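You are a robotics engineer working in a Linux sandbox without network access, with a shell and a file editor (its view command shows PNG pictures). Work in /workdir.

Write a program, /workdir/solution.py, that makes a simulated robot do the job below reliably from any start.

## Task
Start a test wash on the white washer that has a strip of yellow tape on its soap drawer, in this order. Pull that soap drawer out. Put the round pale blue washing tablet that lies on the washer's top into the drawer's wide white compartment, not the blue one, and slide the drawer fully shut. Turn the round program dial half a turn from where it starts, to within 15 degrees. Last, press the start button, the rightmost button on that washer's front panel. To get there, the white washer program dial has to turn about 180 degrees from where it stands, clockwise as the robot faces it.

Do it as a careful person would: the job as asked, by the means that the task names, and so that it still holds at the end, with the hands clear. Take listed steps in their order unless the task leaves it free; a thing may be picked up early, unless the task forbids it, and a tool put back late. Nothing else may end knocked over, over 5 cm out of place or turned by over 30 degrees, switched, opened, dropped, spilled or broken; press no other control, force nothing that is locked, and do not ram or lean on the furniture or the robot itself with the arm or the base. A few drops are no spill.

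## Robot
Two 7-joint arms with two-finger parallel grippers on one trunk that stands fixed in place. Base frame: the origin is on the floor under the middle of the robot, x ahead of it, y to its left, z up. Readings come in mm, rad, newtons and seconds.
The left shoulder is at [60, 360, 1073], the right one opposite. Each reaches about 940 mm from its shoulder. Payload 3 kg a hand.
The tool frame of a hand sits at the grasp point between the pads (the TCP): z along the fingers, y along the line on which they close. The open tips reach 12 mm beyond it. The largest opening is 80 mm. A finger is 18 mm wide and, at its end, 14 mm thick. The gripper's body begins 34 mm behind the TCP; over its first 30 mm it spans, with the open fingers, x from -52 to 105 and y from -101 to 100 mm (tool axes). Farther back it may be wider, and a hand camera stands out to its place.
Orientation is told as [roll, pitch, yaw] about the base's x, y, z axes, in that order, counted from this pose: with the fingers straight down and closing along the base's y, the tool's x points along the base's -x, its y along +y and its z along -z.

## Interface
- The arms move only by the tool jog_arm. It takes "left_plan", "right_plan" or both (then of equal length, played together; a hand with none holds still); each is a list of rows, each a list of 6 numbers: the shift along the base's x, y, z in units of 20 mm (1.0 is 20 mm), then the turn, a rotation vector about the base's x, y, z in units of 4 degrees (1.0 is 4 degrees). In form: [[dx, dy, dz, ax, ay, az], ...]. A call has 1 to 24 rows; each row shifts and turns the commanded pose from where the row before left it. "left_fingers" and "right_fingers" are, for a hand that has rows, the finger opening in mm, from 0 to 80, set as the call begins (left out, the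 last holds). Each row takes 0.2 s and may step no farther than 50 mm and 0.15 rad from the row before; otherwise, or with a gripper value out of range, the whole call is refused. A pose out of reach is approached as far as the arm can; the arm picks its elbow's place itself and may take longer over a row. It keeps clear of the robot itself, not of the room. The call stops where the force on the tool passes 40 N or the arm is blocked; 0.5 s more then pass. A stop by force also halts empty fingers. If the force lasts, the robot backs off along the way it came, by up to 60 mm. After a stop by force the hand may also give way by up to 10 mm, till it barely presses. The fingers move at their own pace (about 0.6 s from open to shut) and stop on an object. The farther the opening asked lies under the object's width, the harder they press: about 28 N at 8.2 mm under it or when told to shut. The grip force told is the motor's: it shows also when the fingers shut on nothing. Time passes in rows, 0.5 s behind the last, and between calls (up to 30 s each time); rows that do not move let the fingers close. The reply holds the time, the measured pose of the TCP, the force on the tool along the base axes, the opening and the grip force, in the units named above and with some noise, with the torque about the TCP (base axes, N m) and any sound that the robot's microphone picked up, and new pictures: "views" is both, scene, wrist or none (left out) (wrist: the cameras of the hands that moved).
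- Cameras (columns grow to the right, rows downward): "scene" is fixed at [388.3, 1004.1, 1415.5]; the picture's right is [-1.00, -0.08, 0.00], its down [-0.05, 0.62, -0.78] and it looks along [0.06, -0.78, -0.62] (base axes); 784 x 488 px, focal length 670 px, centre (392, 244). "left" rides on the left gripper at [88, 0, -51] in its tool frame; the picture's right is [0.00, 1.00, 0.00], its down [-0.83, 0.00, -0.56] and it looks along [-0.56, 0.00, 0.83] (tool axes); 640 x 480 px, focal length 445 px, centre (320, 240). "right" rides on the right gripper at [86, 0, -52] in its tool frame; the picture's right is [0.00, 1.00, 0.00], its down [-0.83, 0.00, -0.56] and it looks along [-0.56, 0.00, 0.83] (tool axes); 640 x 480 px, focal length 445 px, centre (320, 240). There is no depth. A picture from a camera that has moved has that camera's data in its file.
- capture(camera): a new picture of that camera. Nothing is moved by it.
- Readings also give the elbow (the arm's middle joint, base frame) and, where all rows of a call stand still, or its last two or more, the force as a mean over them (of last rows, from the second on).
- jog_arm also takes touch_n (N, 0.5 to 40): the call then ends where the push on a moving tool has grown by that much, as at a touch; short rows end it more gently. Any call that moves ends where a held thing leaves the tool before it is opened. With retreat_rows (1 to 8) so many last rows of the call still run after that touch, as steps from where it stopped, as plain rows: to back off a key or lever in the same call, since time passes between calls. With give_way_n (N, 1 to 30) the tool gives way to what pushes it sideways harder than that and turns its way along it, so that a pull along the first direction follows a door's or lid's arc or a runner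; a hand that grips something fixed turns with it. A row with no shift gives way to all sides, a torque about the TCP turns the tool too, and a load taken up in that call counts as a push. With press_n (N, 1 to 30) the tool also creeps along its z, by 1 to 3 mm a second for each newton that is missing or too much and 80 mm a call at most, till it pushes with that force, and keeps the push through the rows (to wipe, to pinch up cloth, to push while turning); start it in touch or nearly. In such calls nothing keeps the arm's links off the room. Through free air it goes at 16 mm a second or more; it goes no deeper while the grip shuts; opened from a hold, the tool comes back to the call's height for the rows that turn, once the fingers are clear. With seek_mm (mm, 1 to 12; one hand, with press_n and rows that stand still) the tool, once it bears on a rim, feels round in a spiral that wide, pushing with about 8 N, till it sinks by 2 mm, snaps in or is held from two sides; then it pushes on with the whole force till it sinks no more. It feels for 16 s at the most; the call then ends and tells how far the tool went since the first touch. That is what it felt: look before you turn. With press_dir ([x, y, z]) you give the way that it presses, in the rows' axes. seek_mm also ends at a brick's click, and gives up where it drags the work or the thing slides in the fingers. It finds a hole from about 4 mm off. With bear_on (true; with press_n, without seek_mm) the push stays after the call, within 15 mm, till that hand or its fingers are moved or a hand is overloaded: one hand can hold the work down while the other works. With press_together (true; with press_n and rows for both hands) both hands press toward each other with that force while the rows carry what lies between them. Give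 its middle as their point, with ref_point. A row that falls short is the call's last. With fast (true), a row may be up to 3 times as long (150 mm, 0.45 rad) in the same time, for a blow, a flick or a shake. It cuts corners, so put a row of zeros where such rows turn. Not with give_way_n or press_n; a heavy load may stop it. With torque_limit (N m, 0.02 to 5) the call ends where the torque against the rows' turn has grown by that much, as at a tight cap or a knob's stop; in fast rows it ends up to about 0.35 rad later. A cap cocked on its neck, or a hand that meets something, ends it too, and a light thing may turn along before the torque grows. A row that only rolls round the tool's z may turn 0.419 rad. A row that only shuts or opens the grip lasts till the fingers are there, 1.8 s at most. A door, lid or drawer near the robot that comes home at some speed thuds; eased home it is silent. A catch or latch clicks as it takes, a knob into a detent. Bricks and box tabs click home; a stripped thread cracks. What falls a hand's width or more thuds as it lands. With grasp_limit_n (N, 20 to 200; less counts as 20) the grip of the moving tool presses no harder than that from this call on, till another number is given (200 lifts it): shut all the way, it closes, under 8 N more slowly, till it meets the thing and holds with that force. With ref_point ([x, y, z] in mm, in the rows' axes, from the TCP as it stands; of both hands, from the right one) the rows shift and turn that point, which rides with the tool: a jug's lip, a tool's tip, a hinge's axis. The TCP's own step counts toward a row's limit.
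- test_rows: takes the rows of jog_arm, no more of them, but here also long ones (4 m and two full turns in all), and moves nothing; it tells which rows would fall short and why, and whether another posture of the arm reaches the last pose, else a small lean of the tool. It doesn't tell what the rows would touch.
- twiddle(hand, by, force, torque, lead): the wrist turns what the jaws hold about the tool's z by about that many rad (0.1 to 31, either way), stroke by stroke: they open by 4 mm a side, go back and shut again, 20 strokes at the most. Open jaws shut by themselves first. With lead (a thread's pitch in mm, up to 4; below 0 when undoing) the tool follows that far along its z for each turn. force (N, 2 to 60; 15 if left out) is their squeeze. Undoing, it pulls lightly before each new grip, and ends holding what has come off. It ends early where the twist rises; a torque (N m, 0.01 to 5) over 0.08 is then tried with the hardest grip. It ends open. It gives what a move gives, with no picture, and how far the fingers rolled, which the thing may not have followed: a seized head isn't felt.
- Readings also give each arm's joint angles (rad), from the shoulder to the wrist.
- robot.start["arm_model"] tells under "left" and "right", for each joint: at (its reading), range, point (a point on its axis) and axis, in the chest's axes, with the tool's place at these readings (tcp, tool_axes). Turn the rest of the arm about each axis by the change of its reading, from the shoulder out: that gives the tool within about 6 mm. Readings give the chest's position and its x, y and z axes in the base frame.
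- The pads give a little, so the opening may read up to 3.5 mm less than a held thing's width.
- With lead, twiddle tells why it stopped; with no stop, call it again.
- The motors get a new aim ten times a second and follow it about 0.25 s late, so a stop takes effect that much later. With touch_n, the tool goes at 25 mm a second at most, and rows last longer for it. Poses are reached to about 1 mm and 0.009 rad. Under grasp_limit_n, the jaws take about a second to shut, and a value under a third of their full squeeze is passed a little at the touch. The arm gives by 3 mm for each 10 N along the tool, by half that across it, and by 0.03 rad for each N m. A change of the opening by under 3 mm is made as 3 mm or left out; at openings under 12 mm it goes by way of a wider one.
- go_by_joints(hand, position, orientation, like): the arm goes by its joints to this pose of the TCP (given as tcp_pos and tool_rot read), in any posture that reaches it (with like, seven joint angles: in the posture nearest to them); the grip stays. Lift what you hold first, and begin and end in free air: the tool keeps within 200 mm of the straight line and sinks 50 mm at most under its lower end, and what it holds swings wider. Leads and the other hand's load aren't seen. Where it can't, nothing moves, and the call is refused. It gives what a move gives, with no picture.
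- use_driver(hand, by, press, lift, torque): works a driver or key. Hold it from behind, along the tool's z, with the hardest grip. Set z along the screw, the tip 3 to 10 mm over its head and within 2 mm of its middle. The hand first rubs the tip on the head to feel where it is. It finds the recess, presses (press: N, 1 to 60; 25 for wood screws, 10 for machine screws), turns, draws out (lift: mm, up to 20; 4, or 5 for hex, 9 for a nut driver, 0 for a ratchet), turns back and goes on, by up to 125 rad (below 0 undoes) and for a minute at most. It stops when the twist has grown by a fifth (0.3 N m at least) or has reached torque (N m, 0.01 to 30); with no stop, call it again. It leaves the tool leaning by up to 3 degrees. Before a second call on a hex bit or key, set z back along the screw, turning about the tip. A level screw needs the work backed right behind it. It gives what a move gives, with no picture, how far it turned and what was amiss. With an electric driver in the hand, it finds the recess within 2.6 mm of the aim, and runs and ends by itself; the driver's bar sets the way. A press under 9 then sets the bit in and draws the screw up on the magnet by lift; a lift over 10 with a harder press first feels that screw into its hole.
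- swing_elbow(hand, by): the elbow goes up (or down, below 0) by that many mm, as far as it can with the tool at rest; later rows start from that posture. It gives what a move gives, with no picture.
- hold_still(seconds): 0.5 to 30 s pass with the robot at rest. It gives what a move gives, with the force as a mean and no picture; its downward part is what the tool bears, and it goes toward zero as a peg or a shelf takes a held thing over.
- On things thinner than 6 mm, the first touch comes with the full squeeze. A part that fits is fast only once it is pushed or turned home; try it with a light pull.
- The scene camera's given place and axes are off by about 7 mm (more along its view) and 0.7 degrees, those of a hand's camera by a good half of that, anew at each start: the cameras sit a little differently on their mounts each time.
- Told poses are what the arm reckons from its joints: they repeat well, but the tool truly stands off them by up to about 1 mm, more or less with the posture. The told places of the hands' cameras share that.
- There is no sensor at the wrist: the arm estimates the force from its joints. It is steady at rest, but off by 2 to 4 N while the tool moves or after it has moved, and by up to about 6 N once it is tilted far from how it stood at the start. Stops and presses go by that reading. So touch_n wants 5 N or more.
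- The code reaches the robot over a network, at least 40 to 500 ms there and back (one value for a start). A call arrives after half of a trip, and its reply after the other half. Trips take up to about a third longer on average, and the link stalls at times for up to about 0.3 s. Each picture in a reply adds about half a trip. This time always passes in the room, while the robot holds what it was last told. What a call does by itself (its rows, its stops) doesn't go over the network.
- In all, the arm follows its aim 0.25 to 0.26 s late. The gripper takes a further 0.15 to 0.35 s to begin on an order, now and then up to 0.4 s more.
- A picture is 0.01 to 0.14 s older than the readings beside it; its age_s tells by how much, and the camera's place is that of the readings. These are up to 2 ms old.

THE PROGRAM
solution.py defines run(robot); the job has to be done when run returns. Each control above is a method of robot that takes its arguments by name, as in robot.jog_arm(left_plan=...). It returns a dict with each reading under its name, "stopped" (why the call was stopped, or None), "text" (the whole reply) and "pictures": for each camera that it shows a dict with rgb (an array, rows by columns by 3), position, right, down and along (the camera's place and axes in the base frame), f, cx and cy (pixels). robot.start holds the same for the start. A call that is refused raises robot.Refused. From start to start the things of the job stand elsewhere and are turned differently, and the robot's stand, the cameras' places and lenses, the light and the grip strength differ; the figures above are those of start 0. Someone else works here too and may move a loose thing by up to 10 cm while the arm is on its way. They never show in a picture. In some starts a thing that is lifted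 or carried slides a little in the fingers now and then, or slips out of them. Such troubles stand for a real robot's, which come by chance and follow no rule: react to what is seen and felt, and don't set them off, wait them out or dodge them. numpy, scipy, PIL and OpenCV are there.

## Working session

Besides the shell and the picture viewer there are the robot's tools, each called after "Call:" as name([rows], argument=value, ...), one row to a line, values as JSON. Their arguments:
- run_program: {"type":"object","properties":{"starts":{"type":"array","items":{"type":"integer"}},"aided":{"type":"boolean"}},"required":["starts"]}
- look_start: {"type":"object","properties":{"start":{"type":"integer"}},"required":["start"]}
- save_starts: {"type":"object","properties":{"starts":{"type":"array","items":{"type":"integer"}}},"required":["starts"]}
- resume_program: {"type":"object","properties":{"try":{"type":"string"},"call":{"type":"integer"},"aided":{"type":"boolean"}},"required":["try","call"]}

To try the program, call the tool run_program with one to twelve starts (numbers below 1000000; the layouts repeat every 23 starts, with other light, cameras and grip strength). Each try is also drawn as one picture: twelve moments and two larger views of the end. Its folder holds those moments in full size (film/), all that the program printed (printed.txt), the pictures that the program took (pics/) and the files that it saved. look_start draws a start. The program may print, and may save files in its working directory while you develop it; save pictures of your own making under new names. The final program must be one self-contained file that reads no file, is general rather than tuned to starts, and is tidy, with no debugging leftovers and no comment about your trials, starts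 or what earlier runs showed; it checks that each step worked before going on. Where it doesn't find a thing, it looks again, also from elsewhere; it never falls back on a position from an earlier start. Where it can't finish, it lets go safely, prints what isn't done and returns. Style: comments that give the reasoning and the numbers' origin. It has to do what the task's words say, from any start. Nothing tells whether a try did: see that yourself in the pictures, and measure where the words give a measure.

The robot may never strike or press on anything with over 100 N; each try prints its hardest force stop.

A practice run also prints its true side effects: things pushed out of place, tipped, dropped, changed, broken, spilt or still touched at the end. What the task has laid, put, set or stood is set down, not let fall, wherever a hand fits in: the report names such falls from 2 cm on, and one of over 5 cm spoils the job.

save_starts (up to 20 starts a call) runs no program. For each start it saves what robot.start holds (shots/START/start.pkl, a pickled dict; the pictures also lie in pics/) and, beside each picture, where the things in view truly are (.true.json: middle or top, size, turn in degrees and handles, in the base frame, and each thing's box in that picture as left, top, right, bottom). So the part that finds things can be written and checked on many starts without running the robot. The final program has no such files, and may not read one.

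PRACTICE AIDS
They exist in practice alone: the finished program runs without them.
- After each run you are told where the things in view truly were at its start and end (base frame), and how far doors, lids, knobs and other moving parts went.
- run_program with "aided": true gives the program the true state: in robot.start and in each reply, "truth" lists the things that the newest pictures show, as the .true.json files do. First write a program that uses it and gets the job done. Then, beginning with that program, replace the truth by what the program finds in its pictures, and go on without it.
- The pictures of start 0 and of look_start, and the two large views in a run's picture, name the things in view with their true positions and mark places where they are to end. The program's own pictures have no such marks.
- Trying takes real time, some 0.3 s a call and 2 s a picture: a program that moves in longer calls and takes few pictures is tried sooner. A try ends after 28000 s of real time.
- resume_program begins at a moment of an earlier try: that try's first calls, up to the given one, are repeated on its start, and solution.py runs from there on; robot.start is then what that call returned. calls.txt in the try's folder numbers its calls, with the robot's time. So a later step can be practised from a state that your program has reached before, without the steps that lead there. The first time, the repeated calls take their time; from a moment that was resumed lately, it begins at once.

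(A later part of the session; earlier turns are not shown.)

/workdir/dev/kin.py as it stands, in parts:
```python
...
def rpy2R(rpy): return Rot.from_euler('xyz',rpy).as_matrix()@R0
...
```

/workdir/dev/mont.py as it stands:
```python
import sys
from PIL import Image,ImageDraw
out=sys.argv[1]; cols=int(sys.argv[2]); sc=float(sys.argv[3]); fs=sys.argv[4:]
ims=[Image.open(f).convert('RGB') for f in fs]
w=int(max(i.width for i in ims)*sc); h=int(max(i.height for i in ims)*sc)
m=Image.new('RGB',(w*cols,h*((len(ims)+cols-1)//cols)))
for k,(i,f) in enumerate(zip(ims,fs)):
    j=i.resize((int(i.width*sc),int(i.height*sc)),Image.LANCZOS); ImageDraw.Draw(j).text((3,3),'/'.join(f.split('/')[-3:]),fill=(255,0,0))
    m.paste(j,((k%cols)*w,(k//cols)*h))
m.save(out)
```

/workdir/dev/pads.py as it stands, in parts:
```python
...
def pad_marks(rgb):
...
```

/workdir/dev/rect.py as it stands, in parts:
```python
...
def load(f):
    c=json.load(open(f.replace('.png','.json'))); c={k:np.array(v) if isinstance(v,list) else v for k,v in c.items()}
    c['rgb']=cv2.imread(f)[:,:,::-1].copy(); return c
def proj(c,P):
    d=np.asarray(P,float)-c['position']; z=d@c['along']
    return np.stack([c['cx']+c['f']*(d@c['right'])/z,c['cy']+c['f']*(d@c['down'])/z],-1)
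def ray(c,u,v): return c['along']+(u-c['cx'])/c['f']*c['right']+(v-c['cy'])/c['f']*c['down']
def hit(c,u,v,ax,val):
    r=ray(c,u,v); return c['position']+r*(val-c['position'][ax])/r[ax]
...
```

```bash
cd /workdir; ls dev; cat dev/calib0.py; ls shots/0 shots/0/pics; cat shots/0/pics/*left.true.json; cat shots/0/pics/*left.json; nproc; free -g
```

```text
cal0.npy
calib0.py
e1.py
e10.py
e11.py
e2.py
e3.py
e4.py
e5.py
e6.py
e7.py
e8.py
e9.py
helpers.py
kin.py
mont.py
pads.py
rect.py
t1.py
from rect import *
from scipy.optimize import least_squares
from scipy.spatial.transform import Rotation as Rot
np.set_printoptions(precision=2,suppress=True,linewidth=200)
fs=['004_start0/pics/002','004_start0/pics/003','004_start0/pics/005','006_start0/pics/004','005_start0/pics/029','006_start0/pics/002']
data=[]
for f in fs:
    c=load(f'../runs/{f}_left.png'); g=cv2.cvtColor(c['rgb'],cv2.COLOR_RGB2GRAY).astype(np.float32)
    G=cv2.resize(g,None,fx=4,fy=4,interpolation=cv2.INTER_CUBIC)
    u,v=proj(c,[519,521,768 if 'start0/pics/004' not in f else 758])
    face=np.median(g[g>np.percentile(g,25)])*0.95
    m=(G<0.6*face).astype(np.uint8); n,lab=cv2.connectedComponents(m)
    L=lab[int(v*4),int(u*4)]
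    cs,_=cv2.findContours((lab==L).astype(np.uint8),cv2.RETR_EXTERNAL,cv2.CHAIN_APPROX_NONE)
    p=(max(cs,key=len)[::8,0]+0.5)/4
    p=p[(p[:,0]>3)&(p[:,0]<637)&(p[:,1]>3)&(p[:,1]<(340 if f.endswith('006_start0/pics/002') else 477))]
    data.append((c,p)); print(f,face,len(p))
def fix(c,d):
    M=np.c_[c['right'],c['down'],c['along']]; M2=M@Rot.from_rotvec(d[3:6]).as_matrix()
    return dict(c,position=c['position']+M@d[:3],right=M2[:,0],down=M2[:,1],along=M2[:,2])
def res(x,full=False):
    d=x[:6]; px,py,pz,yaw,w,hh=x[6:]
    n=np.array([np.cos(yaw),np.sin(yaw),0]); l=np.array([-n[1],n[0],0]); o=np.array([px,py,pz]); out=[]
    Rr=(w*w/4+hh*hh)/(2*hh)
    for c,p in data:
        k=fix(c,d); r=ray(k,p[:,:1],p[:,1:]); P=k['position']+r*(((o-k['position'])@n)/(r@n))[:,None]-o
        a,b=P@l,P[:,2]; e=np.maximum(b,np.hypot(a,b-(Rr-hh))-Rr); out.append(e)
    if full: return out
    return np.r_[np.concatenate(out)*0.3,d[:3]/4*0.3,d[3:]/0.007*0.3,(px-519)*0.01,yaw*3]
s=least_squares(res,[0,0,0,0,0,0,519,521,774,0,158,24],loss='soft_l1',f_scale=0.2,x_scale=[1,1,1,.01,.01,.01,1,1,1,.01,1,1])
print(s.x[:3],np.degrees(s.x[3:6]),s.x[6:]); print([(round(e.mean(),2),round(e.std(),2)) for e in res(s.x,True)])
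np.save('cal0.npy',s.x[:6])
shots/0:
pics
start.pkl

shots/0/pics:
000_left.json
000_left.png
000_left.true.json
000_right.json
000_right.png
000_right.true.json
000_scene.json
000_scene.png
000_scene.true.json
{"time_s": 0.0, "things": [{"name": "white washer soap drawer", "centre": [574.0, 531.0, 770.0], "handles": [[519.0, 521.0, 778.0]], "moves": "slides", "axis": [-1.0, 0.0, 0.0], "now": 0.0, "shut_open": [0.0, 170.0], "box": [330, 232, 595, 299]}, {"name": "washing tablet", "centre": [687.0, 395.0, 857.0], "size": [44.0, 44.0, 18.0], "yaw": -90.0, "tilt": 0, "foot_top_z": [848.0, 866.0], "box": [287, 422, 332, 464]}, {"name": "white washer program dial", "centre": [508.0, 331.0, 777.0], "handles": [[505.0, 331.0, 777.0]], "moves": "turns", "axis": [1.0, 0.0, 0.0], "pivot": [519.0, 331.0, 777.0], "now": 0.0, "shut_open": [0.0, 324.0], "box": [208, 225, 272, 277]}, {"name": "white washer start button", "centre": [517.0, 153.0, 772.0], "handles": [[515.0, 153.0, 772.0]], "moves": "slides", "axis": [1.0, 0.0, 0.0], "now": -0.0, "shut_open": [0.0, 2.0], "box": [31, 248, 72, 257]}, {"name": "masking tape strip", "centre": [518.0, 522.0, 792.0], "size": [118.0, 25.0, 1.0], "yaw": -90.0, "tilt": 90, "foot_top_z": [780.0, 805.0], "box": [381, 260, 525, 278]}, {"name": "white washer no spin button", "centre": [517.0, 186.0, 772.0], "handles": [[515.0, 186.0, 772.0]], "moves": "slides", "axis": [1.0, 0.0, 0.0], "now": -0.0, "shut_open": [0.0, 2.0], "box": [73, 248, 100, 257]}, {"name": "white washer rinse plus button", "centre": [517.0, 209.0, 772.0], "handles": [[515.0, 209.0, 772.0]], "moves": "slides", "axis": [1.0, 0.0, 0.0], "now": -0.0, "shut_open": [0.0, 2.0], "box": [98, 248, 124, 257]}]}{"position": [272.9, 406.9, 1099.6], "right": [0.0022, 1.0, -0.0003], "down": [0.8247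, -0.0016, 0.5656], "along": [0.5656, -0.0015, -0.8247], "f": 445.2, "cx": 320.0, "cy": 240.0, "age_s": 0.033}2
               total        used        free      shared  buff/cache   available
Mem:               3           0           3           0           0           3
Swap:              0           0           0
```

```bash
cd /workdir; python3 dev/mont.py /tmp/m1.png 3 0.8 shots/0/pics/000_scene.png shots/0/pics/000_left.png shots/0/pics/000_right.png shots/5/pics/000_scene.png shots/5/pics/000_left.png shots/5/pics/000_right.png; cat dev/e9.py dev/e11.py | head -150
```

```text
def run(robot):
    b=Bot(robot); h='left'; R=tilted(10); H=tilted(0)
    b.move(h,[480,540,1060],R0,fingers=0)
    b.joints(h,[500,540,1040],tilted(20),[-2.17,0.38,1.37,2.6,2.34,0.6,-0.13])
    b.move(h,[420,560,930],tilted(15))
    b.move(h,[322,560,880],tilted(15))
    b.move(h,[322,521,770],R,views='wrist')
    b.move(h,[322,440,790],R,views='wrist')
    b.move(h,[490,440,790],R,step=8,touch_n=15,views='wrist')
    b.move(h,[520,440,790],R,step=2,touch_n=12,views='both'); print(now(b))
    b.move(h,[440,440,800],H,views='wrist',fingers=80)
    b.move(h,[440,331,790],H,views='wrist')
    b.move(h,[470,331,777],H,views='wrist')
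    b.move(h,[440,250,790],H,views='wrist')
    b.move(h,[440,170,790],H,views='wrist')
    b.move(h,[470,153,772],H,views='wrist',fingers=0)
    b.move(h,[440,331,790],H)
def run(robot):
    b=Bot(robot); h='left'; H=tilted(0)
    b.move(h,[500,153,772],H,step=3,still=2)
    for x in (502,503,504,505,506,507,508):
        b.move(h,[x,153,772],H,still=3,views='wrist'); print(now(b,'button'))
    b.move(h,[485,153,772],H,views='wrist')
    b.last=robot.hold_still(seconds=5); print(b.last['text'][-200:])
    b.move(h,[470,170,772],H,views='wrist',fingers=80)
```

View /tmp/m1.png

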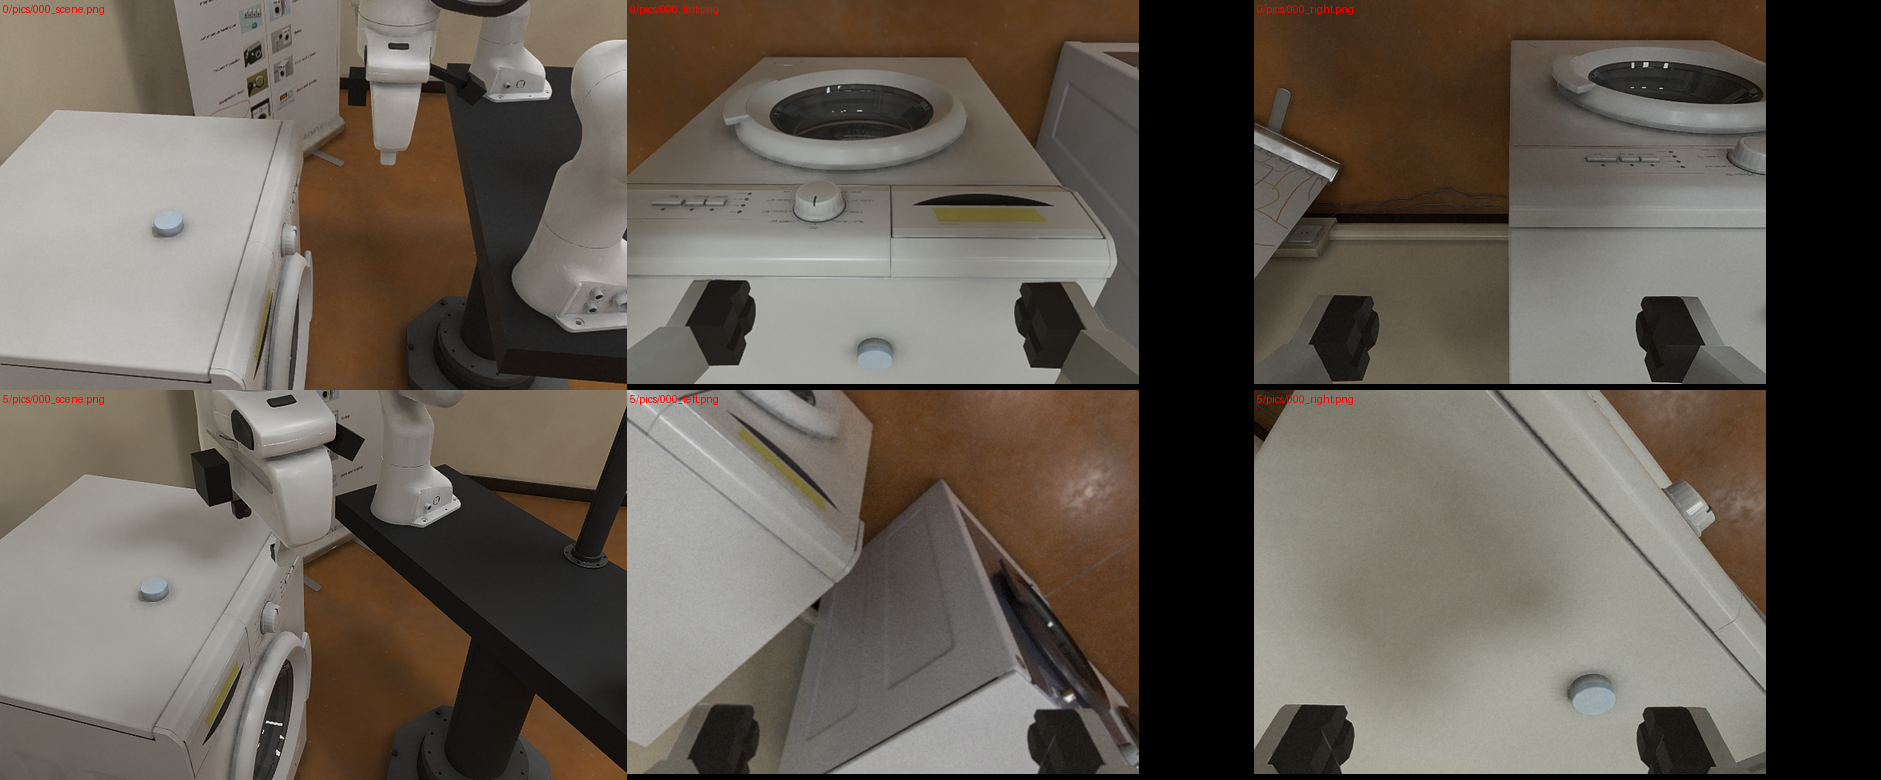

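```bash
cd /workdir; cat > dev/calib1.py <<'EOF'
import pickle,json
from rect import *
from kin import *
from pads import pad_marks
from scipy.optimize import least_squares
np.set_printoptions(precision=2,suppress=True,linewidth=200)
def fix(c,d):
    M=np.c_[c['right'],c['down'],c['along']]; M2=M@Rot.from_rotvec(d[3:6]).as_matrix()
    return dict(c,position=c['position']+M@d[:3],right=M2[:,0],down=M2[:,1],along=M2[:,2])
D=[]
for s in range(23):
    d=pickle.load(open(f'../shots/{s}/start.pkl','rb'))
    for h in ('left','right'):
        c=dict(d['pictures'][h]); c={k:(np.array(v,float) if k in('position','right','down','along') else v) for k,v in c.items()}
        R=rpy2R(d[h+'_tool_rot']); p=np.array(d[h+'_tcp_pos']); m=pad_marks(c['rgb'])
        T={t['name']:t for t in json.load(open(f'../shots/{s}/pics/000_{h}.true.json'))['things']}
        obs={}
        if 'washing tablet' in T:
            P=np.array(T['washing tablet']['centre'])+[0,0,4.5]; u,v=proj(c,P)
            if 40<u<600 and 40<v<440:
                im=cv2.GaussianBlur(c['rgb'].astype(np.float32),(0,0),1)+5; b=np.log(im[...,2]/im[...,0]); x0,y0=int(u)-40,int(v)-40
                w=b[y0:y0+80,x0:x0+80]; bg=np.median(w); hi=np.percentile(w,95); mm=(w>(bg+hi)/2).astype(np.uint8)
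                n,lab,st,ce=cv2.connectedComponentsWithStats(mm); k=1+np.argmax(st[1:,4]); 
                if st[k,4]>500 and np.percentile(im[y0:y0+80,x0:x0+80,1],3)>50: obs['tab']=(P,ce[k]+[x0+.5,y0+.5])
        if h=='left':
            t=T['white washer soap drawer']; n=-np.array(t['axis']); n/=np.linalg.norm(n); o=np.array(t['handles'][0]); o[2]=773.5; o-=0.3*n
            g=cv2.cvtColor(c['rgb'],cv2.COLOR_RGB2GRAY).astype(np.float32); G=cv2.resize(g,None,fx=4,fy=4,interpolation=cv2.INTER_CUBIC)
            u,v=proj(c,o-[0,0,12]); w=g[max(int(v)-30,0):int(v)+30,max(int(u)-60,0):int(u)+60]
            thr=(np.percentile(w,3)+np.median(w))/2
            nn,lab,st,ce=cv2.connectedComponentsWithStats((G<thr).astype(np.uint8))
            sc=np.hypot(ce[:,0]/4-u,ce[:,1]/4-v)+1e3*(st[:,4]<3000); sc[0]=1e9; k=np.argmin(sc)
            cs,_=cv2.findContours((lab==k).astype(np.uint8),cv2.RETR_EXTERNAL,cv2.CHAIN_APPROX_NONE)
            pts=(max(cs,key=len)[::24,0]+0.5)/4; pts=pts[(pts[:,0]>3)&(pts[:,0]<637)&(pts[:,1]>3)]
            obs['cre']=(o,n,pts)
        D.append((s,h,c,R,p,m,obs,d[h+'_finger_gap']))
pickle.dump(D,open('/tmp/D.pkl','wb'))
def cre(k,o,n,p):
    l=np.array([-n[1],n[0],0]); w,hh=166.5,24.7; Rr=(w*w/4+hh*hh)/(2*hh)
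    r=ray(k,p[:,:1],p[:,1:]); P=k['position']+r*(((o-k['position'])@n)/(r@n))[:,None]-o
    a,b=P@l,P[:,2]; return np.maximum(b,np.hypot(a,b-(Rr-hh))-Rr)
def padres(k,R,p,m,L):
    out=[]
    for r,sg in zip(m,(-1,1)):
        out+=[proj(k,p+R@[L[0],sg*L[1]+L[6],L[2]])[0]-r[0], proj(k,p+R@[L[3],sg*L[4],L[5]])[1]-r[3]]
    return np.array(out)
def res(x,e,L,use=True):
    s,h,c,R,p,m,obs,g=e; k=fix(c,x); out=[padres(k,R,p,m,L)/0.7,x[:3]/[4,4,6],x[3:]/0.007]
    if use:
        if 'tab' in obs: out.append((proj(k,obs['tab'][0])-obs['tab'][1])/1.0)
        if 'cre' in obs: out.append(cre(k,*obs['cre'])/2.5)
    return np.concatenate(out)
L0=np.array([-1,37.3,6.5,6.6,44.7,11,0])
def allres(z):
    L=z[:7]; X=z[7:].reshape(-1,6)
    return np.concatenate([res(x,e,L) for x,e in zip(X,D)]+[(L-L0)/3])
from scipy.sparse import lil_matrix
ns=[len(res(np.zeros(6),e,L0)) for e in D]; S=lil_matrix((sum(ns)+7,7+6*len(D))); S[:,:7]=1; i=0
for j,n in enumerate(ns): S[i:i+n,7+6*j:13+6*j]=1; i+=n
sol=least_squares(allres,np.r_[L0,np.zeros(6*len(D))],jac_sparsity=S,x_scale=np.r_[np.ones(7),np.tile([1,1,1,.003,.003,.003],len(D))],loss='soft_l1',max_nfev=60)
L=sol.x[:7]; X=sol.x[7:].reshape(-1,6); print('L',L,'cost',sol.cost); print('mean',X[:,:3].mean(0),np.degrees(X[:,3:].mean(0)),'std',X[:,:3].std(0),np.degrees(X[:,3:].std(0)))
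for x,e in zip(X,D):
    s,h,c,R,p,m,obs,g=e
    y=least_squares(res,np.zeros(6),args=(e,L,False),x_scale=[1,1,1,.003,.003,.003]).x; k=fix(c,y); o=''
    if 'tab' in obs: o+=' tab raw %s cal %s'%((hit(c,*obs['tab'][1],2,861.5)-obs['tab'][0])[:2],(hit(k,*obs['tab'][1],2,861.5)-obs['tab'][0])[:2])
    if 'cre' in obs: o+=' cre rms %.2f'%cre(fix(c,x),*obs['cre']).std()
    if obs: print(s,h,x[:3],np.degrees(x[3:]),y[:3],o)
EOF
cd dev; time python3 calib1.py
```

```text
L [-0.29 37.89  5.31  8.64 46.07  8.49  0.2 ] cost 89.22939452623953
mean [ 0.    0.8  -4.27] [0.05 0.   0.  ] std [2.16 2.78 4.08] [0.19 0.16 0.2 ]
0 left [-0.21  7.93 -8.65] [ 0.69 -0.18 -0.35] [-0.39  6.49 -8.13]  cre rms 0.26
1 left [-0.57  1.77  0.4 ] [-0.19  0.45 -0.27] [0.44 2.03 0.29]  tab raw [-6.7  -3.88] cal [-2.8  -3.78] cre rms 0.25
2 left [ 2.12  2.25 -2.92] [-0.2  -0.21  0.02] [ 1.62  2.48 -3.03]  tab raw [-8.48  0.36] cal [-2.11  1.47] cre rms 0.47
3 left [-2.25  0.94 -7.67] [0.08 0.06 0.11] [-2.09  0.75 -7.55]  tab raw [-5.49  1.86] cal [-0.08 -0.31] cre rms 0.26
4 left [ 2.12 -0.74 -4.76] [0.51 0.12 0.12] [ 2.19 -1.56 -4.39]  tab raw [ 6.12 -3.12] cal [ 6.17 -1.42] cre rms 0.29
5 left [-3.54 -3.85 -4.77] [ 0.01  0.03 -0.76] [-2.81 -3.8  -4.83]  cre rms 0.33
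5 right [ 4.4  -1.67  0.74] [-0.14 -0.26 -0.08] [ 3.8  -1.43  0.57]  tab raw [ 1.57 -2.35] cal [-1.61  1.38]
6 left [-0.12  0.21 -5.36] [0.53 0.06 0.18] [-0.12 -0.67 -4.95]  tab raw [3.95 0.21] cal [ 4.96 -0.84] cre rms 0.30
7 left [-4.54 -0.44 -7.31] [ 0.3  -0.12  0.2 ] [-4.71 -0.95 -7.04]  tab raw [0.05 6.82] cal [3.23 0.39] cre rms 0.30
8 left [-3.2  -1.41 -4.88] [-0.08 -0.36  0.05] [-3.78 -1.26 -4.88]  tab raw [-2.53  6.98] cal [-2.24  2.1 ] cre rms 0.35
9 left [ 0.66  0.14 -2.17] [-0.02 -0.06 -0.18] [ 0.62  0.16 -2.16]  tab raw [-3.    0.49] cal [-1.28 -0.02] cre rms 0.41
10 left [ 0.47 -6.51  0.76] [ 0.01  0.02 -0.11] [ 0.56 -6.37  0.69]  cre rms 0.22
11 left [ 1.89  4.42 -3.22] [-0.38  0.06  0.05] [ 1.91  4.88 -3.42]  tab raw [-11.8   -0.33] cal [-2.34 -0.31] cre rms 0.35
12 left [-1.61  2.28 -2.97] [ 0.16 -0.16  0.22] [-1.97  1.96 -2.82]  tab raw [-2.65  4.04] cal [1.63 0.45] cre rms 0.36
13 left [  0.31  -1.22 -10.77] [ 0.25  0.07 -0.  ] [  0.44  -1.65 -10.54]  tab raw [0.  1.3] cal [ 1.58 -1.07] cre rms 0.28
14 left [ 4.52 -5.9  -3.13] [-0.11  0.25  0.1 ] [ 4.75 -5.6  -3.27]  tab raw [ 6.68 -7.18] cal [-2.28 -0.8 ] cre rms 0.32
15 left [ 1.64  4.23 -4.17] [ 0.12 -0.33  0.34] [ 0.76  3.9  -4.03]  tab raw [-7.    2.18] cal [1.31 2.83] cre rms 0.48
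16 left [-0.77 -0.25 -1.1 ] [ 0.12 -0.34  0.15] [-1.46 -0.43 -0.99]  tab raw [1.07 3.97] cal [0.72 2.17] cre rms 0.30
17 left [ 1.28 -2.07 -1.42] [ 0.13  0.15 -0.17] [ 1.61 -2.22 -1.31]  tab raw [ 3.05 -3.66] cal [-0.07 -1.61] cre rms 0.25
18 left [-0.39  2.1  -6.33] [-0.04  0.28 -0.24] [ 0.31  2.08 -6.33]  cre rms 0.40
19 left [ 1.11  4.82 -7.82] [ 0.06  0.1  -0.25] [ 1.39  4.54 -7.7 ]  tab raw [-11.76  -2.29] cal [ 1.36 -1.5 ] cre rms 0.27
20 left [ 0.39 -2.46 -6.14] [ 0.13 -0.12  0.12] [ 0.06 -2.64 -6.02]  tab raw [1.83 2.21] cal [-0.31  0.95] cre rms 0.39
21 left [-2.52  4.36 -3.38] [0.36 0.22 0.03] [-2.    3.65 -3.1 ]  tab raw [-4.75  1.22] cal [ 3.82 -2.62] cre rms 0.29
22 left [  2.28   3.35 -11.54] [ 0.35  0.17 -0.07] [  2.56   2.6  -11.19]  tab raw [-7.4  -1.22] cal [ 3.36 -1.6 ] cre rms 0.28
real	0m4.876s
user	0m4.462s
sys	0m0.521s
```

```bash
cd /workdir; grep -h "^joints" runs/*/printed.txt | cut -c1-260 | sort | uniq | head; grep -h "b.joints" dev/e*.py | sort | uniq; python3 -c "
import pickle
d=pickle.load(open('shots/0/start.pkl','rb')); print(d.keys()); print(d['arm_model']['left']); print(d['text'])"; cat runs/015_start0/calls.txt | cut -c1-200 | head -20
```

```text
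joints t 4.1 [439.7, 521.2, 860.0] [-0.415, 1.571, 2.726] F [-0.5, 3.2, -1.0] M [-0.38, -0.35, -0.43] gap 79.9 0.1 q [-1.909, 0.71, 0.901, 2.796, 2.115, 1.155, -0.382] stop None
joints t 4.4 [420.1, 499.9, 900.4] [-2.033, 1.571, 1.107] F [-0.3, 3.8, -0.3] M [-0.45, -0.24, -0.44] gap 79.9 0.1 q [-2.103, 0.522, 1.134, 2.946, 2.182, 1.199, -0.297] stop None
joints t 4.5 [440.3, 521.7, 900.2] z [ 0.98 -0.   -0.18] F [0.0, 3.3, -0.3] M [-0.53, -0.17, -0.35] gap 79.9 0.1 q [-2.17  0.38  1.37  2.88  2.34  1.   -0.13]
joints t 4.6 [470.1, 449.9, 900.0] z [ 0.98  0.   -0.17] F [0.3, 3.7, -0.5] M [-0.47, -0.14, -0.32] gap 79.9 0.1 q [-1.99  0.56  1.37  2.89  2.61  0.99 -0.41]
joints t 46.9 [559.6, 450.6, 1060.1] z [ 0.  0. -1.] F [-0.2, -1.4, -0.4] M [0.04, -0.17, -0.2] gap 79.6 0.1 q [-0.22 -0.1   0.04  2.22  0.    1.02 -0.18]
joints t 90.8 [499.9, 539.9, 1039.5] z [ 0.94  0.   -0.34] F [0.7, 3.3, -0.9] M [-0.44, 0.04, -0.34] gap 0.0 22.4 q [-2.44  0.71  1.95  2.56  2.73  0.19 -0.33]
    b.joints(h,[420,500,900],tilted(0),[-1.66,1.0,0.77,2.46,2.13,1.07,-0.55])
    b.joints(h,[440,521,860],R,[-1.66,1.0,0.77,2.46,2.13,1.07,-0.55])
    b.joints(h,[440,521,900],R,[-1.66,1.0,0.77,2.46,2.13,1.07,-0.55])
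    b.joints(h,[470,450,900],tilted(10),[-1.66,1.0,0.77,2.46,2.13,1.07,-0.55])
    b.joints(h,[500,540,1040],tilted(20),[-2.17,0.38,1.37,2.6,2.34,0.6,-0.13])
    b.joints(h,[560,450,1060],R0,[-0.2,-0.1,0,2.1,0,1.0,-0.2])
dict_keys(['stopped', 'text', 'clock', 'left_tcp_pos', 'left_tool_rot', 'left_wrist_force', 'left_moment', 'left_finger_gap', 'left_gripper_force', 'left_joint angles', 'left_elbow', 'right_tcp_pos', 'right_tool_rot', 'right_wrist_force', 'right_moment', 'right_finger_gap', 'right_gripper_force', 'right_joint angles', 'right_elbow', 'chest position', 'chest axes', 'pictures', 'arm_model'])
{'at': [0.07906, -0.80023, -0.22567, 2.81714, -0.17994, 1.11474, -0.00192], 'range': [[-2.86234, 2.86234], [-1.72788, 1.72788], [-2.86234, 2.86234], [0.10472, 3.03687], [-2.86234, 2.86234], [-0.57596, 3.12414], [-3.64774, 2.07694]], 'point': [[60.0, 360.0, 0.0], [60.0, 360.0, 0.0], [-166.0, 377.9, 220.1], [-108.8, 391.9, 277.8], [272.1, 406.7, 182.9], [272.1, 406.7, 182.9], [360.5, 406.8, 76.2]], 'axis': [[0.0, 0.0, -1.0], [0.079, 0.9969, 0.0], [0.7153, -0.0567, -0.6965], [-0.0784, 0.9839, -0.1606], [-0.8994, -0.0003, 0.4371], [-0.0001, 1.0, 0.0005], [-0.0036, -0.0005, 1.0]], 'slides': [False, False, False, False, False, False, False], 'tcp': [360.8, 406.9, -23.8], 'tool_axes': [[-1.0, 0.0019, -0.0036], [0.0019, 1.0, 0.0005], [0.0036, 0.0005, -1.0]]}
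clock: 0.0
left_tcp_pos: [361.1, 406.7, 1049.1]
left_tool_rot: [0.0, -0.003, -0.002]
left_wrist_force: [0.0, 0.0, 0.0]
left_moment: [0.0, 0.0, 0.0]
left_finger_gap: 79.9
left_gripper_force: 0.0
left_joint angles: [0.079, -0.801, -0.225, 2.817, -0.18, 1.115, -0.002]
left_elbow: [-109.0, 392.0, 1351.0]
right_tcp_pos: [407.9, 47.7, 1080.9]
right_tool_rot: [0.0, 0.0, 0.0]
right_wrist_force: [0.0, 0.0, 0.0]
right_moment: [0.0, 0.0, 0.0]
right_finger_gap: 79.9
right_gripper_force: 0.0
right_joint angles: [0.775, -0.042, 0.089, 2.093, 0.005, 1.091, 0.862]
right_elbow: [104.0, -306.9, 1391.9]
chest position: [-0.0, -0.1, 1073.0]
chest axes: [[1.0, -0.0002, 0.0], [0.0002, 1.0, 0.0], [0.0, 0.0, 1.0]]
1 4.6 s go_by_joints
2 6.3 s jog_arm
3 7.7 s jog_arm
4 9.1 s jog_arm
5 11.1 s jog_arm
6 12.5 s jog_arm
7 14.9 s jog_arm
8 18.5 s jog_arm
9 21.9 s jog_arm
10 24.8 s jog_arm
11 27.0 s jog_arm
12 29.2 s jog_arm
13 31.4 s jog_arm
14 33.6 s jog_arm
15 35.7 s jog_arm
16 37.9 s jog_arm
17 40.1 s jog_arm
18 42.3 s jog_arm
19 44.5 s jog_arm
20 46.7 s jog_arm
```

```bash
cd /workdir/dev; python3 - <<'EOF'
import re
s=open('calib1.py').read()
s=s.replace("if 'cre' in obs: out.append(cre(k,*obs['cre'])/2.5)","if 'cre' in obs: out.append((cre(k,*obs['cre'])+L[7])/2.5)")
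s=s.replace("L0=np.array([-1,37.3,6.5,6.6,44.7,11,0])","L0=np.array([-1,37.3,6.5,6.6,44.7,11,0,0])")
s=s.replace("z[:7]","z[:8]").replace("z[7:]","z[8:]").replace("sum(ns)+7,7+6*len(D)","sum(ns)+8+3,8+6*len(D)").replace("S[:,:7]=1","S[:,:8]=1; S[-3:,:]=1").replace("7+6*j:13+6*j","8+6*j:14+6*j").replace("np.ones(7)","np.ones(8)").replace("sol.x[:7]","sol.x[:8]").replace("sol.x[7:]","sol.x[8:]")
s=s.replace("+[(L-L0)/3])","+[(L-L0)/3,X[:,:3].mean(0)/0.1])").replace("loss='soft_l1',max_nfev=60","max_nfev=30")
s=s.replace("x[:3]/[4,4,6]","x[:3]/[3,3,5]")
open('calib2.py','w').write(s)
EOF
time python3 calib2.py
```

```text
L [ 0.25 36.01  4.64 11.22 45.8   8.9   0.14  0.63] cost 114.46836094575853
mean [-0.01 -0.04 -0.14] [ 0.01 -0.02 -0.01] std [2.   2.61 3.87] [0.18 0.15 0.19]
0 left [-0.48  6.52 -4.2 ] [ 0.49 -0.08 -0.36] [-0.41  5.43 -3.8 ]  cre rms 0.22
1 left [-0.48  0.78  4.34] [-0.3   0.38 -0.28] [0.35 1.21 4.17]  tab raw [-6.7  -3.88] cal [-6.63 -2.45] cre rms 0.25
2 left [1.95 1.24 1.19] [-0.3  -0.22 -0.02] [1.45 1.64 1.02]  tab raw [-8.48  0.36] cal [-5.76  2.22] cre rms 0.47
3 left [-2.29 -0.01 -3.33] [-0.01  0.1   0.06] [-1.97  0.   -3.29]  tab raw [-5.49  1.86] cal [-3.62 -0.65] cre rms 0.31
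4 left [ 1.99 -1.66 -0.6 ] [0.38 0.09 0.07] [ 1.96 -2.14 -0.32]  tab raw [ 6.12 -3.12] cal [ 1.37 -0.19] cre rms 0.30
5 left [-3.19 -4.39 -0.6 ] [-0.01 -0.07 -0.68] [-2.68 -4.23 -0.75]  cre rms 0.33
5 right [ 3.73 -2.72  4.84] [-0.45 -0.06 -0.13] [ 3.46 -1.99  4.41]  tab raw [ 1.57 -2.35] cal [-4.89 -0.03]
6 left [-0.07 -0.67 -1.19] [0.46 0.   0.14] [-0.13 -1.32 -0.83]  tab raw [3.95 0.21] cal [1.35 0.16] cre rms 0.28
7 left [-4.26 -1.34 -2.96] [ 0.17 -0.17  0.17] [-4.37 -1.56 -2.81]  tab raw [0.05 6.82] cal [-1.37  0.66] cre rms 0.28
8 left [-3.05 -2.18 -0.7 ] [-0.14 -0.38  0.02] [-3.52 -1.88 -0.78]  tab raw [-2.53  6.98] cal [-5.72  2.36] cre rms 0.31
9 left [ 0.77 -0.63  1.81] [-0.03 -0.17 -0.19] [ 0.53 -0.54  1.82]  tab raw [-3.    0.49] cal [-3.94  1.83] cre rms 0.38
10 left [ 0.43 -6.9   4.64] [ 0.   -0.01 -0.1 ] [ 0.45 -6.63  4.46]  cre rms 0.19
11 left [1.85 3.38 0.8 ] [-0.41 -0.   -0.01] [1.72 3.85 0.65]  tab raw [-11.8   -0.33] cal [-5.26  1.07] cre rms 0.36
12 left [-1.38  1.33  1.06] [ 0.11 -0.26  0.19] [-1.84  1.14  1.21]  tab raw [-2.65  4.04] cal [-1.57  1.77] cre rms 0.30
13 left [ 0.43 -1.93 -6.37] [ 0.24 -0.03 -0.04] [ 0.38 -2.24 -6.15]  tab raw [0.  1.3] cal [-1.48  0.48] cre rms 0.29
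14 left [ 4.41 -6.37  0.93] [-0.13  0.15  0.07] [ 4.35 -5.91  0.71]  tab raw [ 6.68 -7.18] cal [-6.24  1.48] cre rms 0.26
15 left [ 1.44  3.12 -0.03] [ 0.04 -0.29  0.28] [0.69 2.94 0.07]  tab raw [-7.    2.18] cal [-1.65  3.01] cre rms 0.52
16 left [-0.76 -1.02  2.86] [ 0.09 -0.35  0.11] [-1.39 -1.07  2.93]  tab raw [1.07 3.97] cal [-2.26  2.68] cre rms 0.29
17 left [ 1.19 -2.86  2.6 ] [ 0.03  0.12 -0.2 ] [ 1.45 -2.77  2.6 ]  tab raw [ 3.05 -3.66] cal [-4.37 -0.59] cre rms 0.25
18 left [-0.33  1.17 -2.05] [-0.1   0.25 -0.22] [ 0.25  1.24 -2.13]  cre rms 0.38
19 left [ 0.95  3.61 -3.48] [-0.07  0.12 -0.29] [ 1.25  3.54 -3.42]  tab raw [-11.76  -2.29] cal [-2.32 -1.08] cre rms 0.25
20 left [ 0.54 -3.12 -1.92] [ 0.1  -0.23  0.11] [ 0.02 -3.14 -1.86]  tab raw [1.83 2.21] cal [-3.6  2.7] cre rms 0.34
21 left [-2.35  3.17  0.7 ] [ 0.23  0.15 -0.01] [-1.91  2.72  0.95]  tab raw [-4.75  1.22] cal [-0.11 -1.67] cre rms 0.29
22 left [ 2.17  2.25 -7.09] [ 0.27  0.12 -0.13] [ 2.3   1.7  -6.74]  tab raw [-7.4  -1.22] cal [-0.3  -0.35] cre rms 0.34
real	0m12.342s
user	0m11.513s
sys	0m0.553s
```

```bash
cd /workdir; ls runs/01[1-5]_start0/pics | grep png | tr '\n' ' '; echo; cat dev/e10.py; python3 - <<'EOF'
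import glob,json
for f in sorted(glob.glob('runs/01[2-5]_start0/pics/*left.json')):
    c=json.load(open(f)); print(f,c['position'],c['along'])
EOF
```

```text
029_left.png 029_scene.png 033_left.png 034_left.png 035_left.png 039_left.png 041_left.png 042_left.png 043_left.png 045_left.png 045_scene.png 046_left.png 046_scene.png 047_left.png 047_scene.png 049_left.png 050_left.png 052_left.png 056_left.png 062_left.png 064_left.png 065_left.png 073_left.png 073_scene.png 074_left.png 075_left.png 076_left.png 077_left.png 078_left.png 079_left.png 000_left.png 000_right.png 000_scene.png 002_left.png 004_left.png 005_left.png 006_left.png 007_left.png 010_left.png 010_scene.png 011_left.png 012_left.png 014_scene.png 015_scene.png 016_scene.png 017_scene.png 018_scene.png 019_scene.png 020_scene.png 021_scene.png 022_scene.png 023_scene.png 024_scene.png 025_scene.png 026_left.png 027_left.png 028_left.png 030_left.png 033_left.png 034_left.png 035_left.png 035_scene.png 034_left.png 041_left.png 043_left.png 044_left.png 045_left.png 047_left.png 048_left.png 049_left.png 051_left.png 054_left.png 036_left.png 039_left.png 040_left.png 042_left.png 043_left.png 044_left.png 046_left.png 047_left.png 048_left.png 051_left.png 
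def run(robot):
    b=Bot(robot); h='left'; H=tilted(0)
    roll=lambda d:H@rot([0,0,1],np.radians(d))
    b.joints(h,[470,450,900],tilted(10),[-1.66,1.0,0.77,2.46,2.13,1.07,-0.55])
    b.move(h,[450,400,810],H,views='wrist',fingers=80)
    b.move(h,[440,331,790],H,views='wrist')
    b.move(h,[470,331,777],H,views='wrist')
    b.move(h,[440,190,790],H,views='wrist')
    b.move(h,[470,170,772],H,views='wrist')
    b.move(h,[470,331,777],H)
    b.move(h,[470,331,777],roll(-90),views='both')
    b.move(h,[502,331,777],roll(-90),step=3,touch_n=6,views='wrist')
    b.move(h,[502,331,777],fingers=0,still=6,views='wrist')
    for d in range(-75,91,15):
        b.move(h,[502,331,777],roll(d),astep=0.07,still=2,views='scene'); print(d+90,now(b,'dial'))
    b.move(h,[502,331,777],fingers=80,still=5,views='wrist'); print(now(b,'dial'))
    b.move(h,[470,331,777],views='wrist')
    b.move(h,[470,331,777],H,views='wrist')
    b.move(h,[485,153,772],H,fingers=0,views='wrist')
    b.move(h,[510,153,772],H,step=1,touch_n=8,views='wrist'); print(now(b,'button'))
    b.move(h,[485,153,772],H,views='wrist',fingers=80)
    b.move(h,[470,170,772],H,views='wrist')
    b.move(h,[440,190,790],H,views='both')
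runs/012_start0/pics/056_left.json [339.0, 559.1, 1000.7] [0.5599, -0.0006, -0.8286]
runs/012_start0/pics/062_left.json [287.0, 519.8, 864.7] [0.7189, 0.002, -0.6951]
runs/012_start0/pics/064_left.json [287.1, 489.6, 873.2] [0.7156, 0.0012, -0.6986]
runs/012_start0/pics/065_left.json [287.2, 489.7, 873.2] [0.7158, 0.0003, -0.6983]
runs/012_start0/pics/073_left.json [304.4, 484.6, 874.5] [0.7178, 0.0019, -0.6962]
runs/012_start0/pics/074_left.json [304.5, 484.6, 874.5] [0.7178, 0.0019, -0.6962]
runs/012_start0/pics/075_left.json [304.5, 484.6, 874.5] [0.7178, 0.0019, -0.6962]
runs/012_start0/pics/076_left.json [304.5, 484.6, 874.5] [0.7178, 0.0019, -0.6962]
runs/012_start0/pics/077_left.json [304.5, 484.6, 874.5] [0.7178, 0.0019, -0.6962]
runs/012_start0/pics/078_left.json [304.5, 484.6, 874.5] [0.7178, 0.0019, -0.6962]
runs/012_start0/pics/079_left.json [304.4, 484.6, 874.5] [0.7178, 0.0019, -0.6963]
runs/013_start0/pics/000_left.json [272.9, 406.9, 1099.6] [0.5656, -0.0015, -0.8247]
runs/013_start0/pics/002_left.json [399.1, 399.5, 897.5] [0.8281, -0.0013, -0.5605]
runs/013_start0/pics/004_left.json [395.1, 374.7, 890.7] [0.8268, -0.0029, -0.5625]
runs/013_start0/pics/005_left.json [419.0, 331.3, 864.2] [0.8279, -0.0017, -0.5609]
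runs/013_start0/pics/006_left.json [389.0, 189.6, 877.3] [0.8274, 0.0042, -0.5615]
runs/013_start0/pics/007_left.json [419.1, 169.5, 859.4] [0.828, 0.003, -0.5607]
runs/013_start0/pics/010_left.json [420.1, 418.2, 776.3] [0.8268, -0.5624, -0.0032]
runs/013_start0/pics/011_left.json [451.4, 418.8, 776.3] [0.8266, -0.5627, -0.0048]
runs/013_start0/pics/012_left.json [451.2, 418.6, 777.3] [0.8265, -0.5629, -0.0002]
runs/013_start0/pics/026_left.json [448.9, 241.8, 775.9] [0.8278, 0.561, 0.0015]
runs/013_start0/pics/027_left.json [419.4, 243.3, 776.0] [0.8276, 0.5613, 0.0011]
runs/013_start0/pics/028_left.json [419.9, 330.3, 864.4] [0.8256, 0.0022, -0.5641]
runs/013_start0/pics/030_left.json [434.7, 151.9, 859.0] [0.8286, 0.0033, -0.5599]
runs/013_start0/pics/033_left.json [435.1, 152.9, 860.3] [0.8272, -0.0001, -0.5619]
runs/013_start0/pics/034_left.json [419.8, 169.9, 860.0] [0.8263, -0.0017, -0.5632]
runs/013_start0/pics/035_left.json [390.1, 190.1, 877.9] [0.8262, -0.0018, -0.5634]
runs/014_start0/pics/034_left.json [420.0, 330.4, 864.6] [0.8254, 0.002, -0.5645]
runs/014_start0/pics/041_left.json [451.6, 154.2, 858.0] [0.8268, 0.0009, -0.5624]
runs/014_start0/pics/043_left.json [452.1, 154.0, 857.9] [0.8267, 0.0022, -0.5625]
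runs/014_start0/pics/044_left.json [453.2, 153.6, 857.9] [0.8267, 0.0034, -0.5626]
runs/014_start0/pics/045_left.json [453.8, 153.5, 858.1] [0.8264, 0.0044, -0.563]
runs/014_start0/pics/047_left.json [454.2, 153.5, 858.1] [0.8264, 0.0051, -0.5631]
runs/014_start0/pics/048_left.json [454.4, 153.4, 858.1] [0.8263, 0.0071, -0.5633]
runs/014_start0/pics/049_left.json [454.5, 153.4, 858.1] [0.8262, 0.0081, -0.5634]
runs/014_start0/pics/051_left.json [435.2, 153.9, 858.6] [0.8268, 0.0013, -0.5625]
runs/014_start0/pics/054_left.json [420.1, 171.0, 858.4] [0.8261, -0.0001, -0.5634]
runs/015_start0/pics/036_left.json [434.6, 152.3, 859.1] [0.8285, 0.0035, -0.56]
runs/015_start0/pics/039_left.json [450.5, 153.0, 859.8] [0.8279, 0.0009, -0.5608]
runs/015_start0/pics/040_left.json [451.6, 152.9, 859.9] [0.8281, 0.0008, -0.5605]
runs/015_start0/pics/042_left.json [452.0, 152.8, 859.9] [0.828, 0.0004, -0.5608]
runs/015_start0/pics/043_left.json [452.8, 153.0, 860.0] [0.828, 0.0002, -0.5608]
runs/015_start0/pics/044_left.json [453.8, 152.8, 859.9] [0.8276, 0.0001, -0.5614]
runs/015_start0/pics/046_left.json [453.9, 152.9, 859.9] [0.8274, -0.0002, -0.5616]
runs/015_start0/pics/047_left.json [453.9, 153.0, 859.9] [0.8272, -0.0014, -0.562]
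runs/015_start0/pics/048_left.json [434.4, 153.6, 860.0] [0.8272, -0.0004, -0.562]
runs/015_start0/pics/051_left.json [419.5, 170.2, 860.3] [0.8255, -0.0039, -0.5643]
```

```bash
cd /workdir; P=runs/013_start0/pics; python3 dev/mont.py /tmp/m1.png 3 0.9 $P/005_left.png $P/028_left.png $P/010_left.png $P/027_left.png $P/007_left.png $P/034_left.png
```

```text
(no output)
```

View /tmp/m1.png

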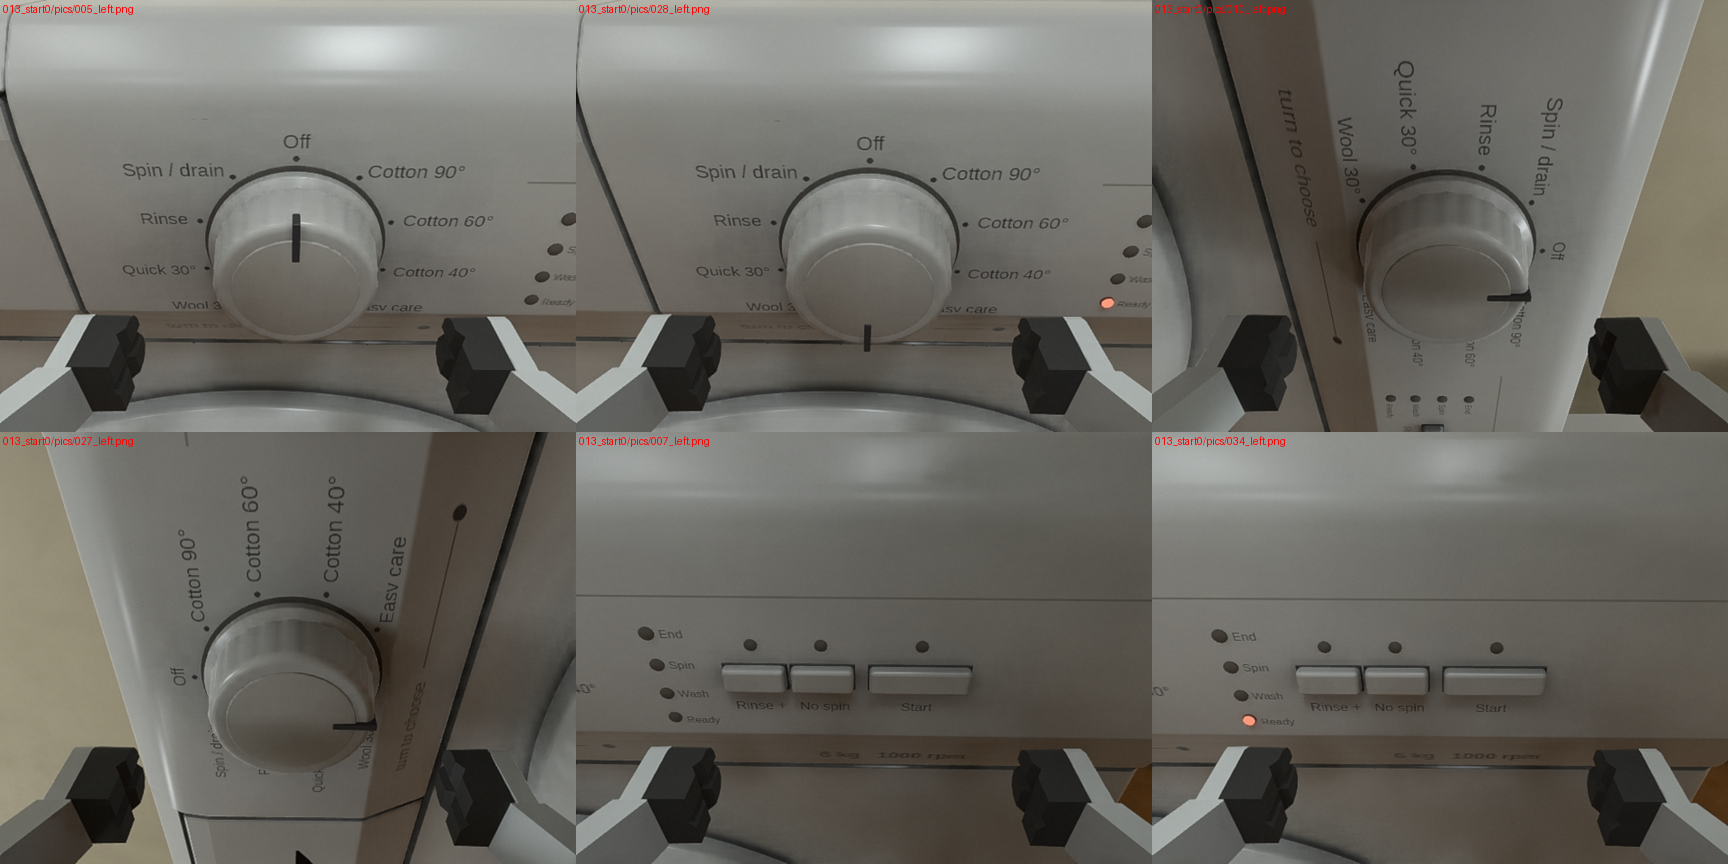

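```bash
cd /workdir/dev; python3 - <<'EOF'
import pickle,json,numpy as np,cv2
from rect import *
from kin import *
from scipy.optimize import least_squares
np.set_printoptions(precision=2,suppress=True,linewidth=200)
# mean landmark with physically fixed coordinates
D=pickle.load(open('/tmp/D.pkl','rb'))
def r(L):
    out=[]
    for s,h,c,R,p,m,obs,g in D:
        for row,sg in zip(m,(-1,1)):
            out+=[proj(c,p+R@[-1,sg*38+L[2],L[0]])[0]-row[0], proj(c,p+R@[L[1],sg*45,11])[1]-row[3]]
    return np.array(out)
s=least_squares(r,[6,6,0]); print(s.x, r(s.x).reshape(-1,4).std(0), r(s.x).reshape(-1,4).mean(0))
M=np.array([e[5] for e in D]); print('w',M[...,4].min(),M[...,4].max(),'h',M[...,5].min(),M[...,5].max(),'a',M[...,6].min(),M[...,6].max(), 'f',min(e[2]['f'] for e in D),max(e[2]['f'] for e in D))
for s in range(23):
    d=pickle.load(open(f'../shots/{s}/start.pkl','rb')); o=f'{s:2d}'
    for cam in ('left','scene'):
        c=dict(d['pictures'][cam]); c={k:(np.array(v,float) if k in('position','right','down','along') else v) for k,v in c.items()}
        T={t['name']:t for t in json.load(open(f'../shots/{s}/pics/000_{cam}.true.json'))['things']}
        im=cv2.GaussianBlur(c['rgb'].astype(np.float32),(0,0),1)+5
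        for name,f in (('masking tape strip',lambda im:np.log(np.minimum(im[...,0],im[...,1])/im[...,2])),('washing tablet',lambda im:np.log(im[...,2]/im[...,0]))):
            if name not in T: o+=' '*42; continue
            x0,y0,x1,y1=T[name]['box']; sl=np.s_[max(y0-15,0):y1+15,max(x0-15,0):x1+15]; w=f(im)[sl]; k=w>=np.percentile(w,95)
            o+=f' | {cam[0]} {name[-5:]} {np.median(w):5.2f} {np.median(w[k]):5.2f} {np.median(im[sl][k],0).astype(int)}'
    print(o)
EOF
```

```text
[10.09  8.5   0.19] [12.26 13.91 11.83 13.78] [-0.   -0.01 -0.    0.04]
w 77.0 101.0 h 62.0 117.0 a 4666.0 8571.0 f 445.2 445.2
 0 | l strip  0.12  0.66 [108  99  51] | l ablet -0.03  0.17 [120 136 144] | s strip  0.03  0.47 [120 110  67] | s ablet -0.03  0.13 [173 186 198]
 1 | l strip  0.13  0.67 [120 107  55] | l ablet -0.07  0.11 [136 147 153] | s strip  0.08  0.63 [136 120  64] | s ablet -0.06  0.10 [175 185 196]
 2 | l strip  0.08  0.62 [116 105  56] | l ablet -0.01  0.17 [141 154 169] | s strip  0.10  0.66 [141 118  61] | s ablet -0.13  0.02 [185 187 191]
 3 | l strip  0.12  0.67 [125 111  57] | l ablet -0.08  0.10 [154 165 171] | s strip  0.21  0.77 [154 114  53] | s ablet -0.36 -0.20 [215 191 177]
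 4 | l strip  0.10  0.64 [116 105  55] | l ablet -0.04  0.15 [122 133 143] | s strip  0.10  0.65 [142 125  65] | s ablet -0.10  0.07 [188 197 202]Traceback (most recent call last):
  File "<stdin>", line 24, in <module>
KeyError: 'box'
```

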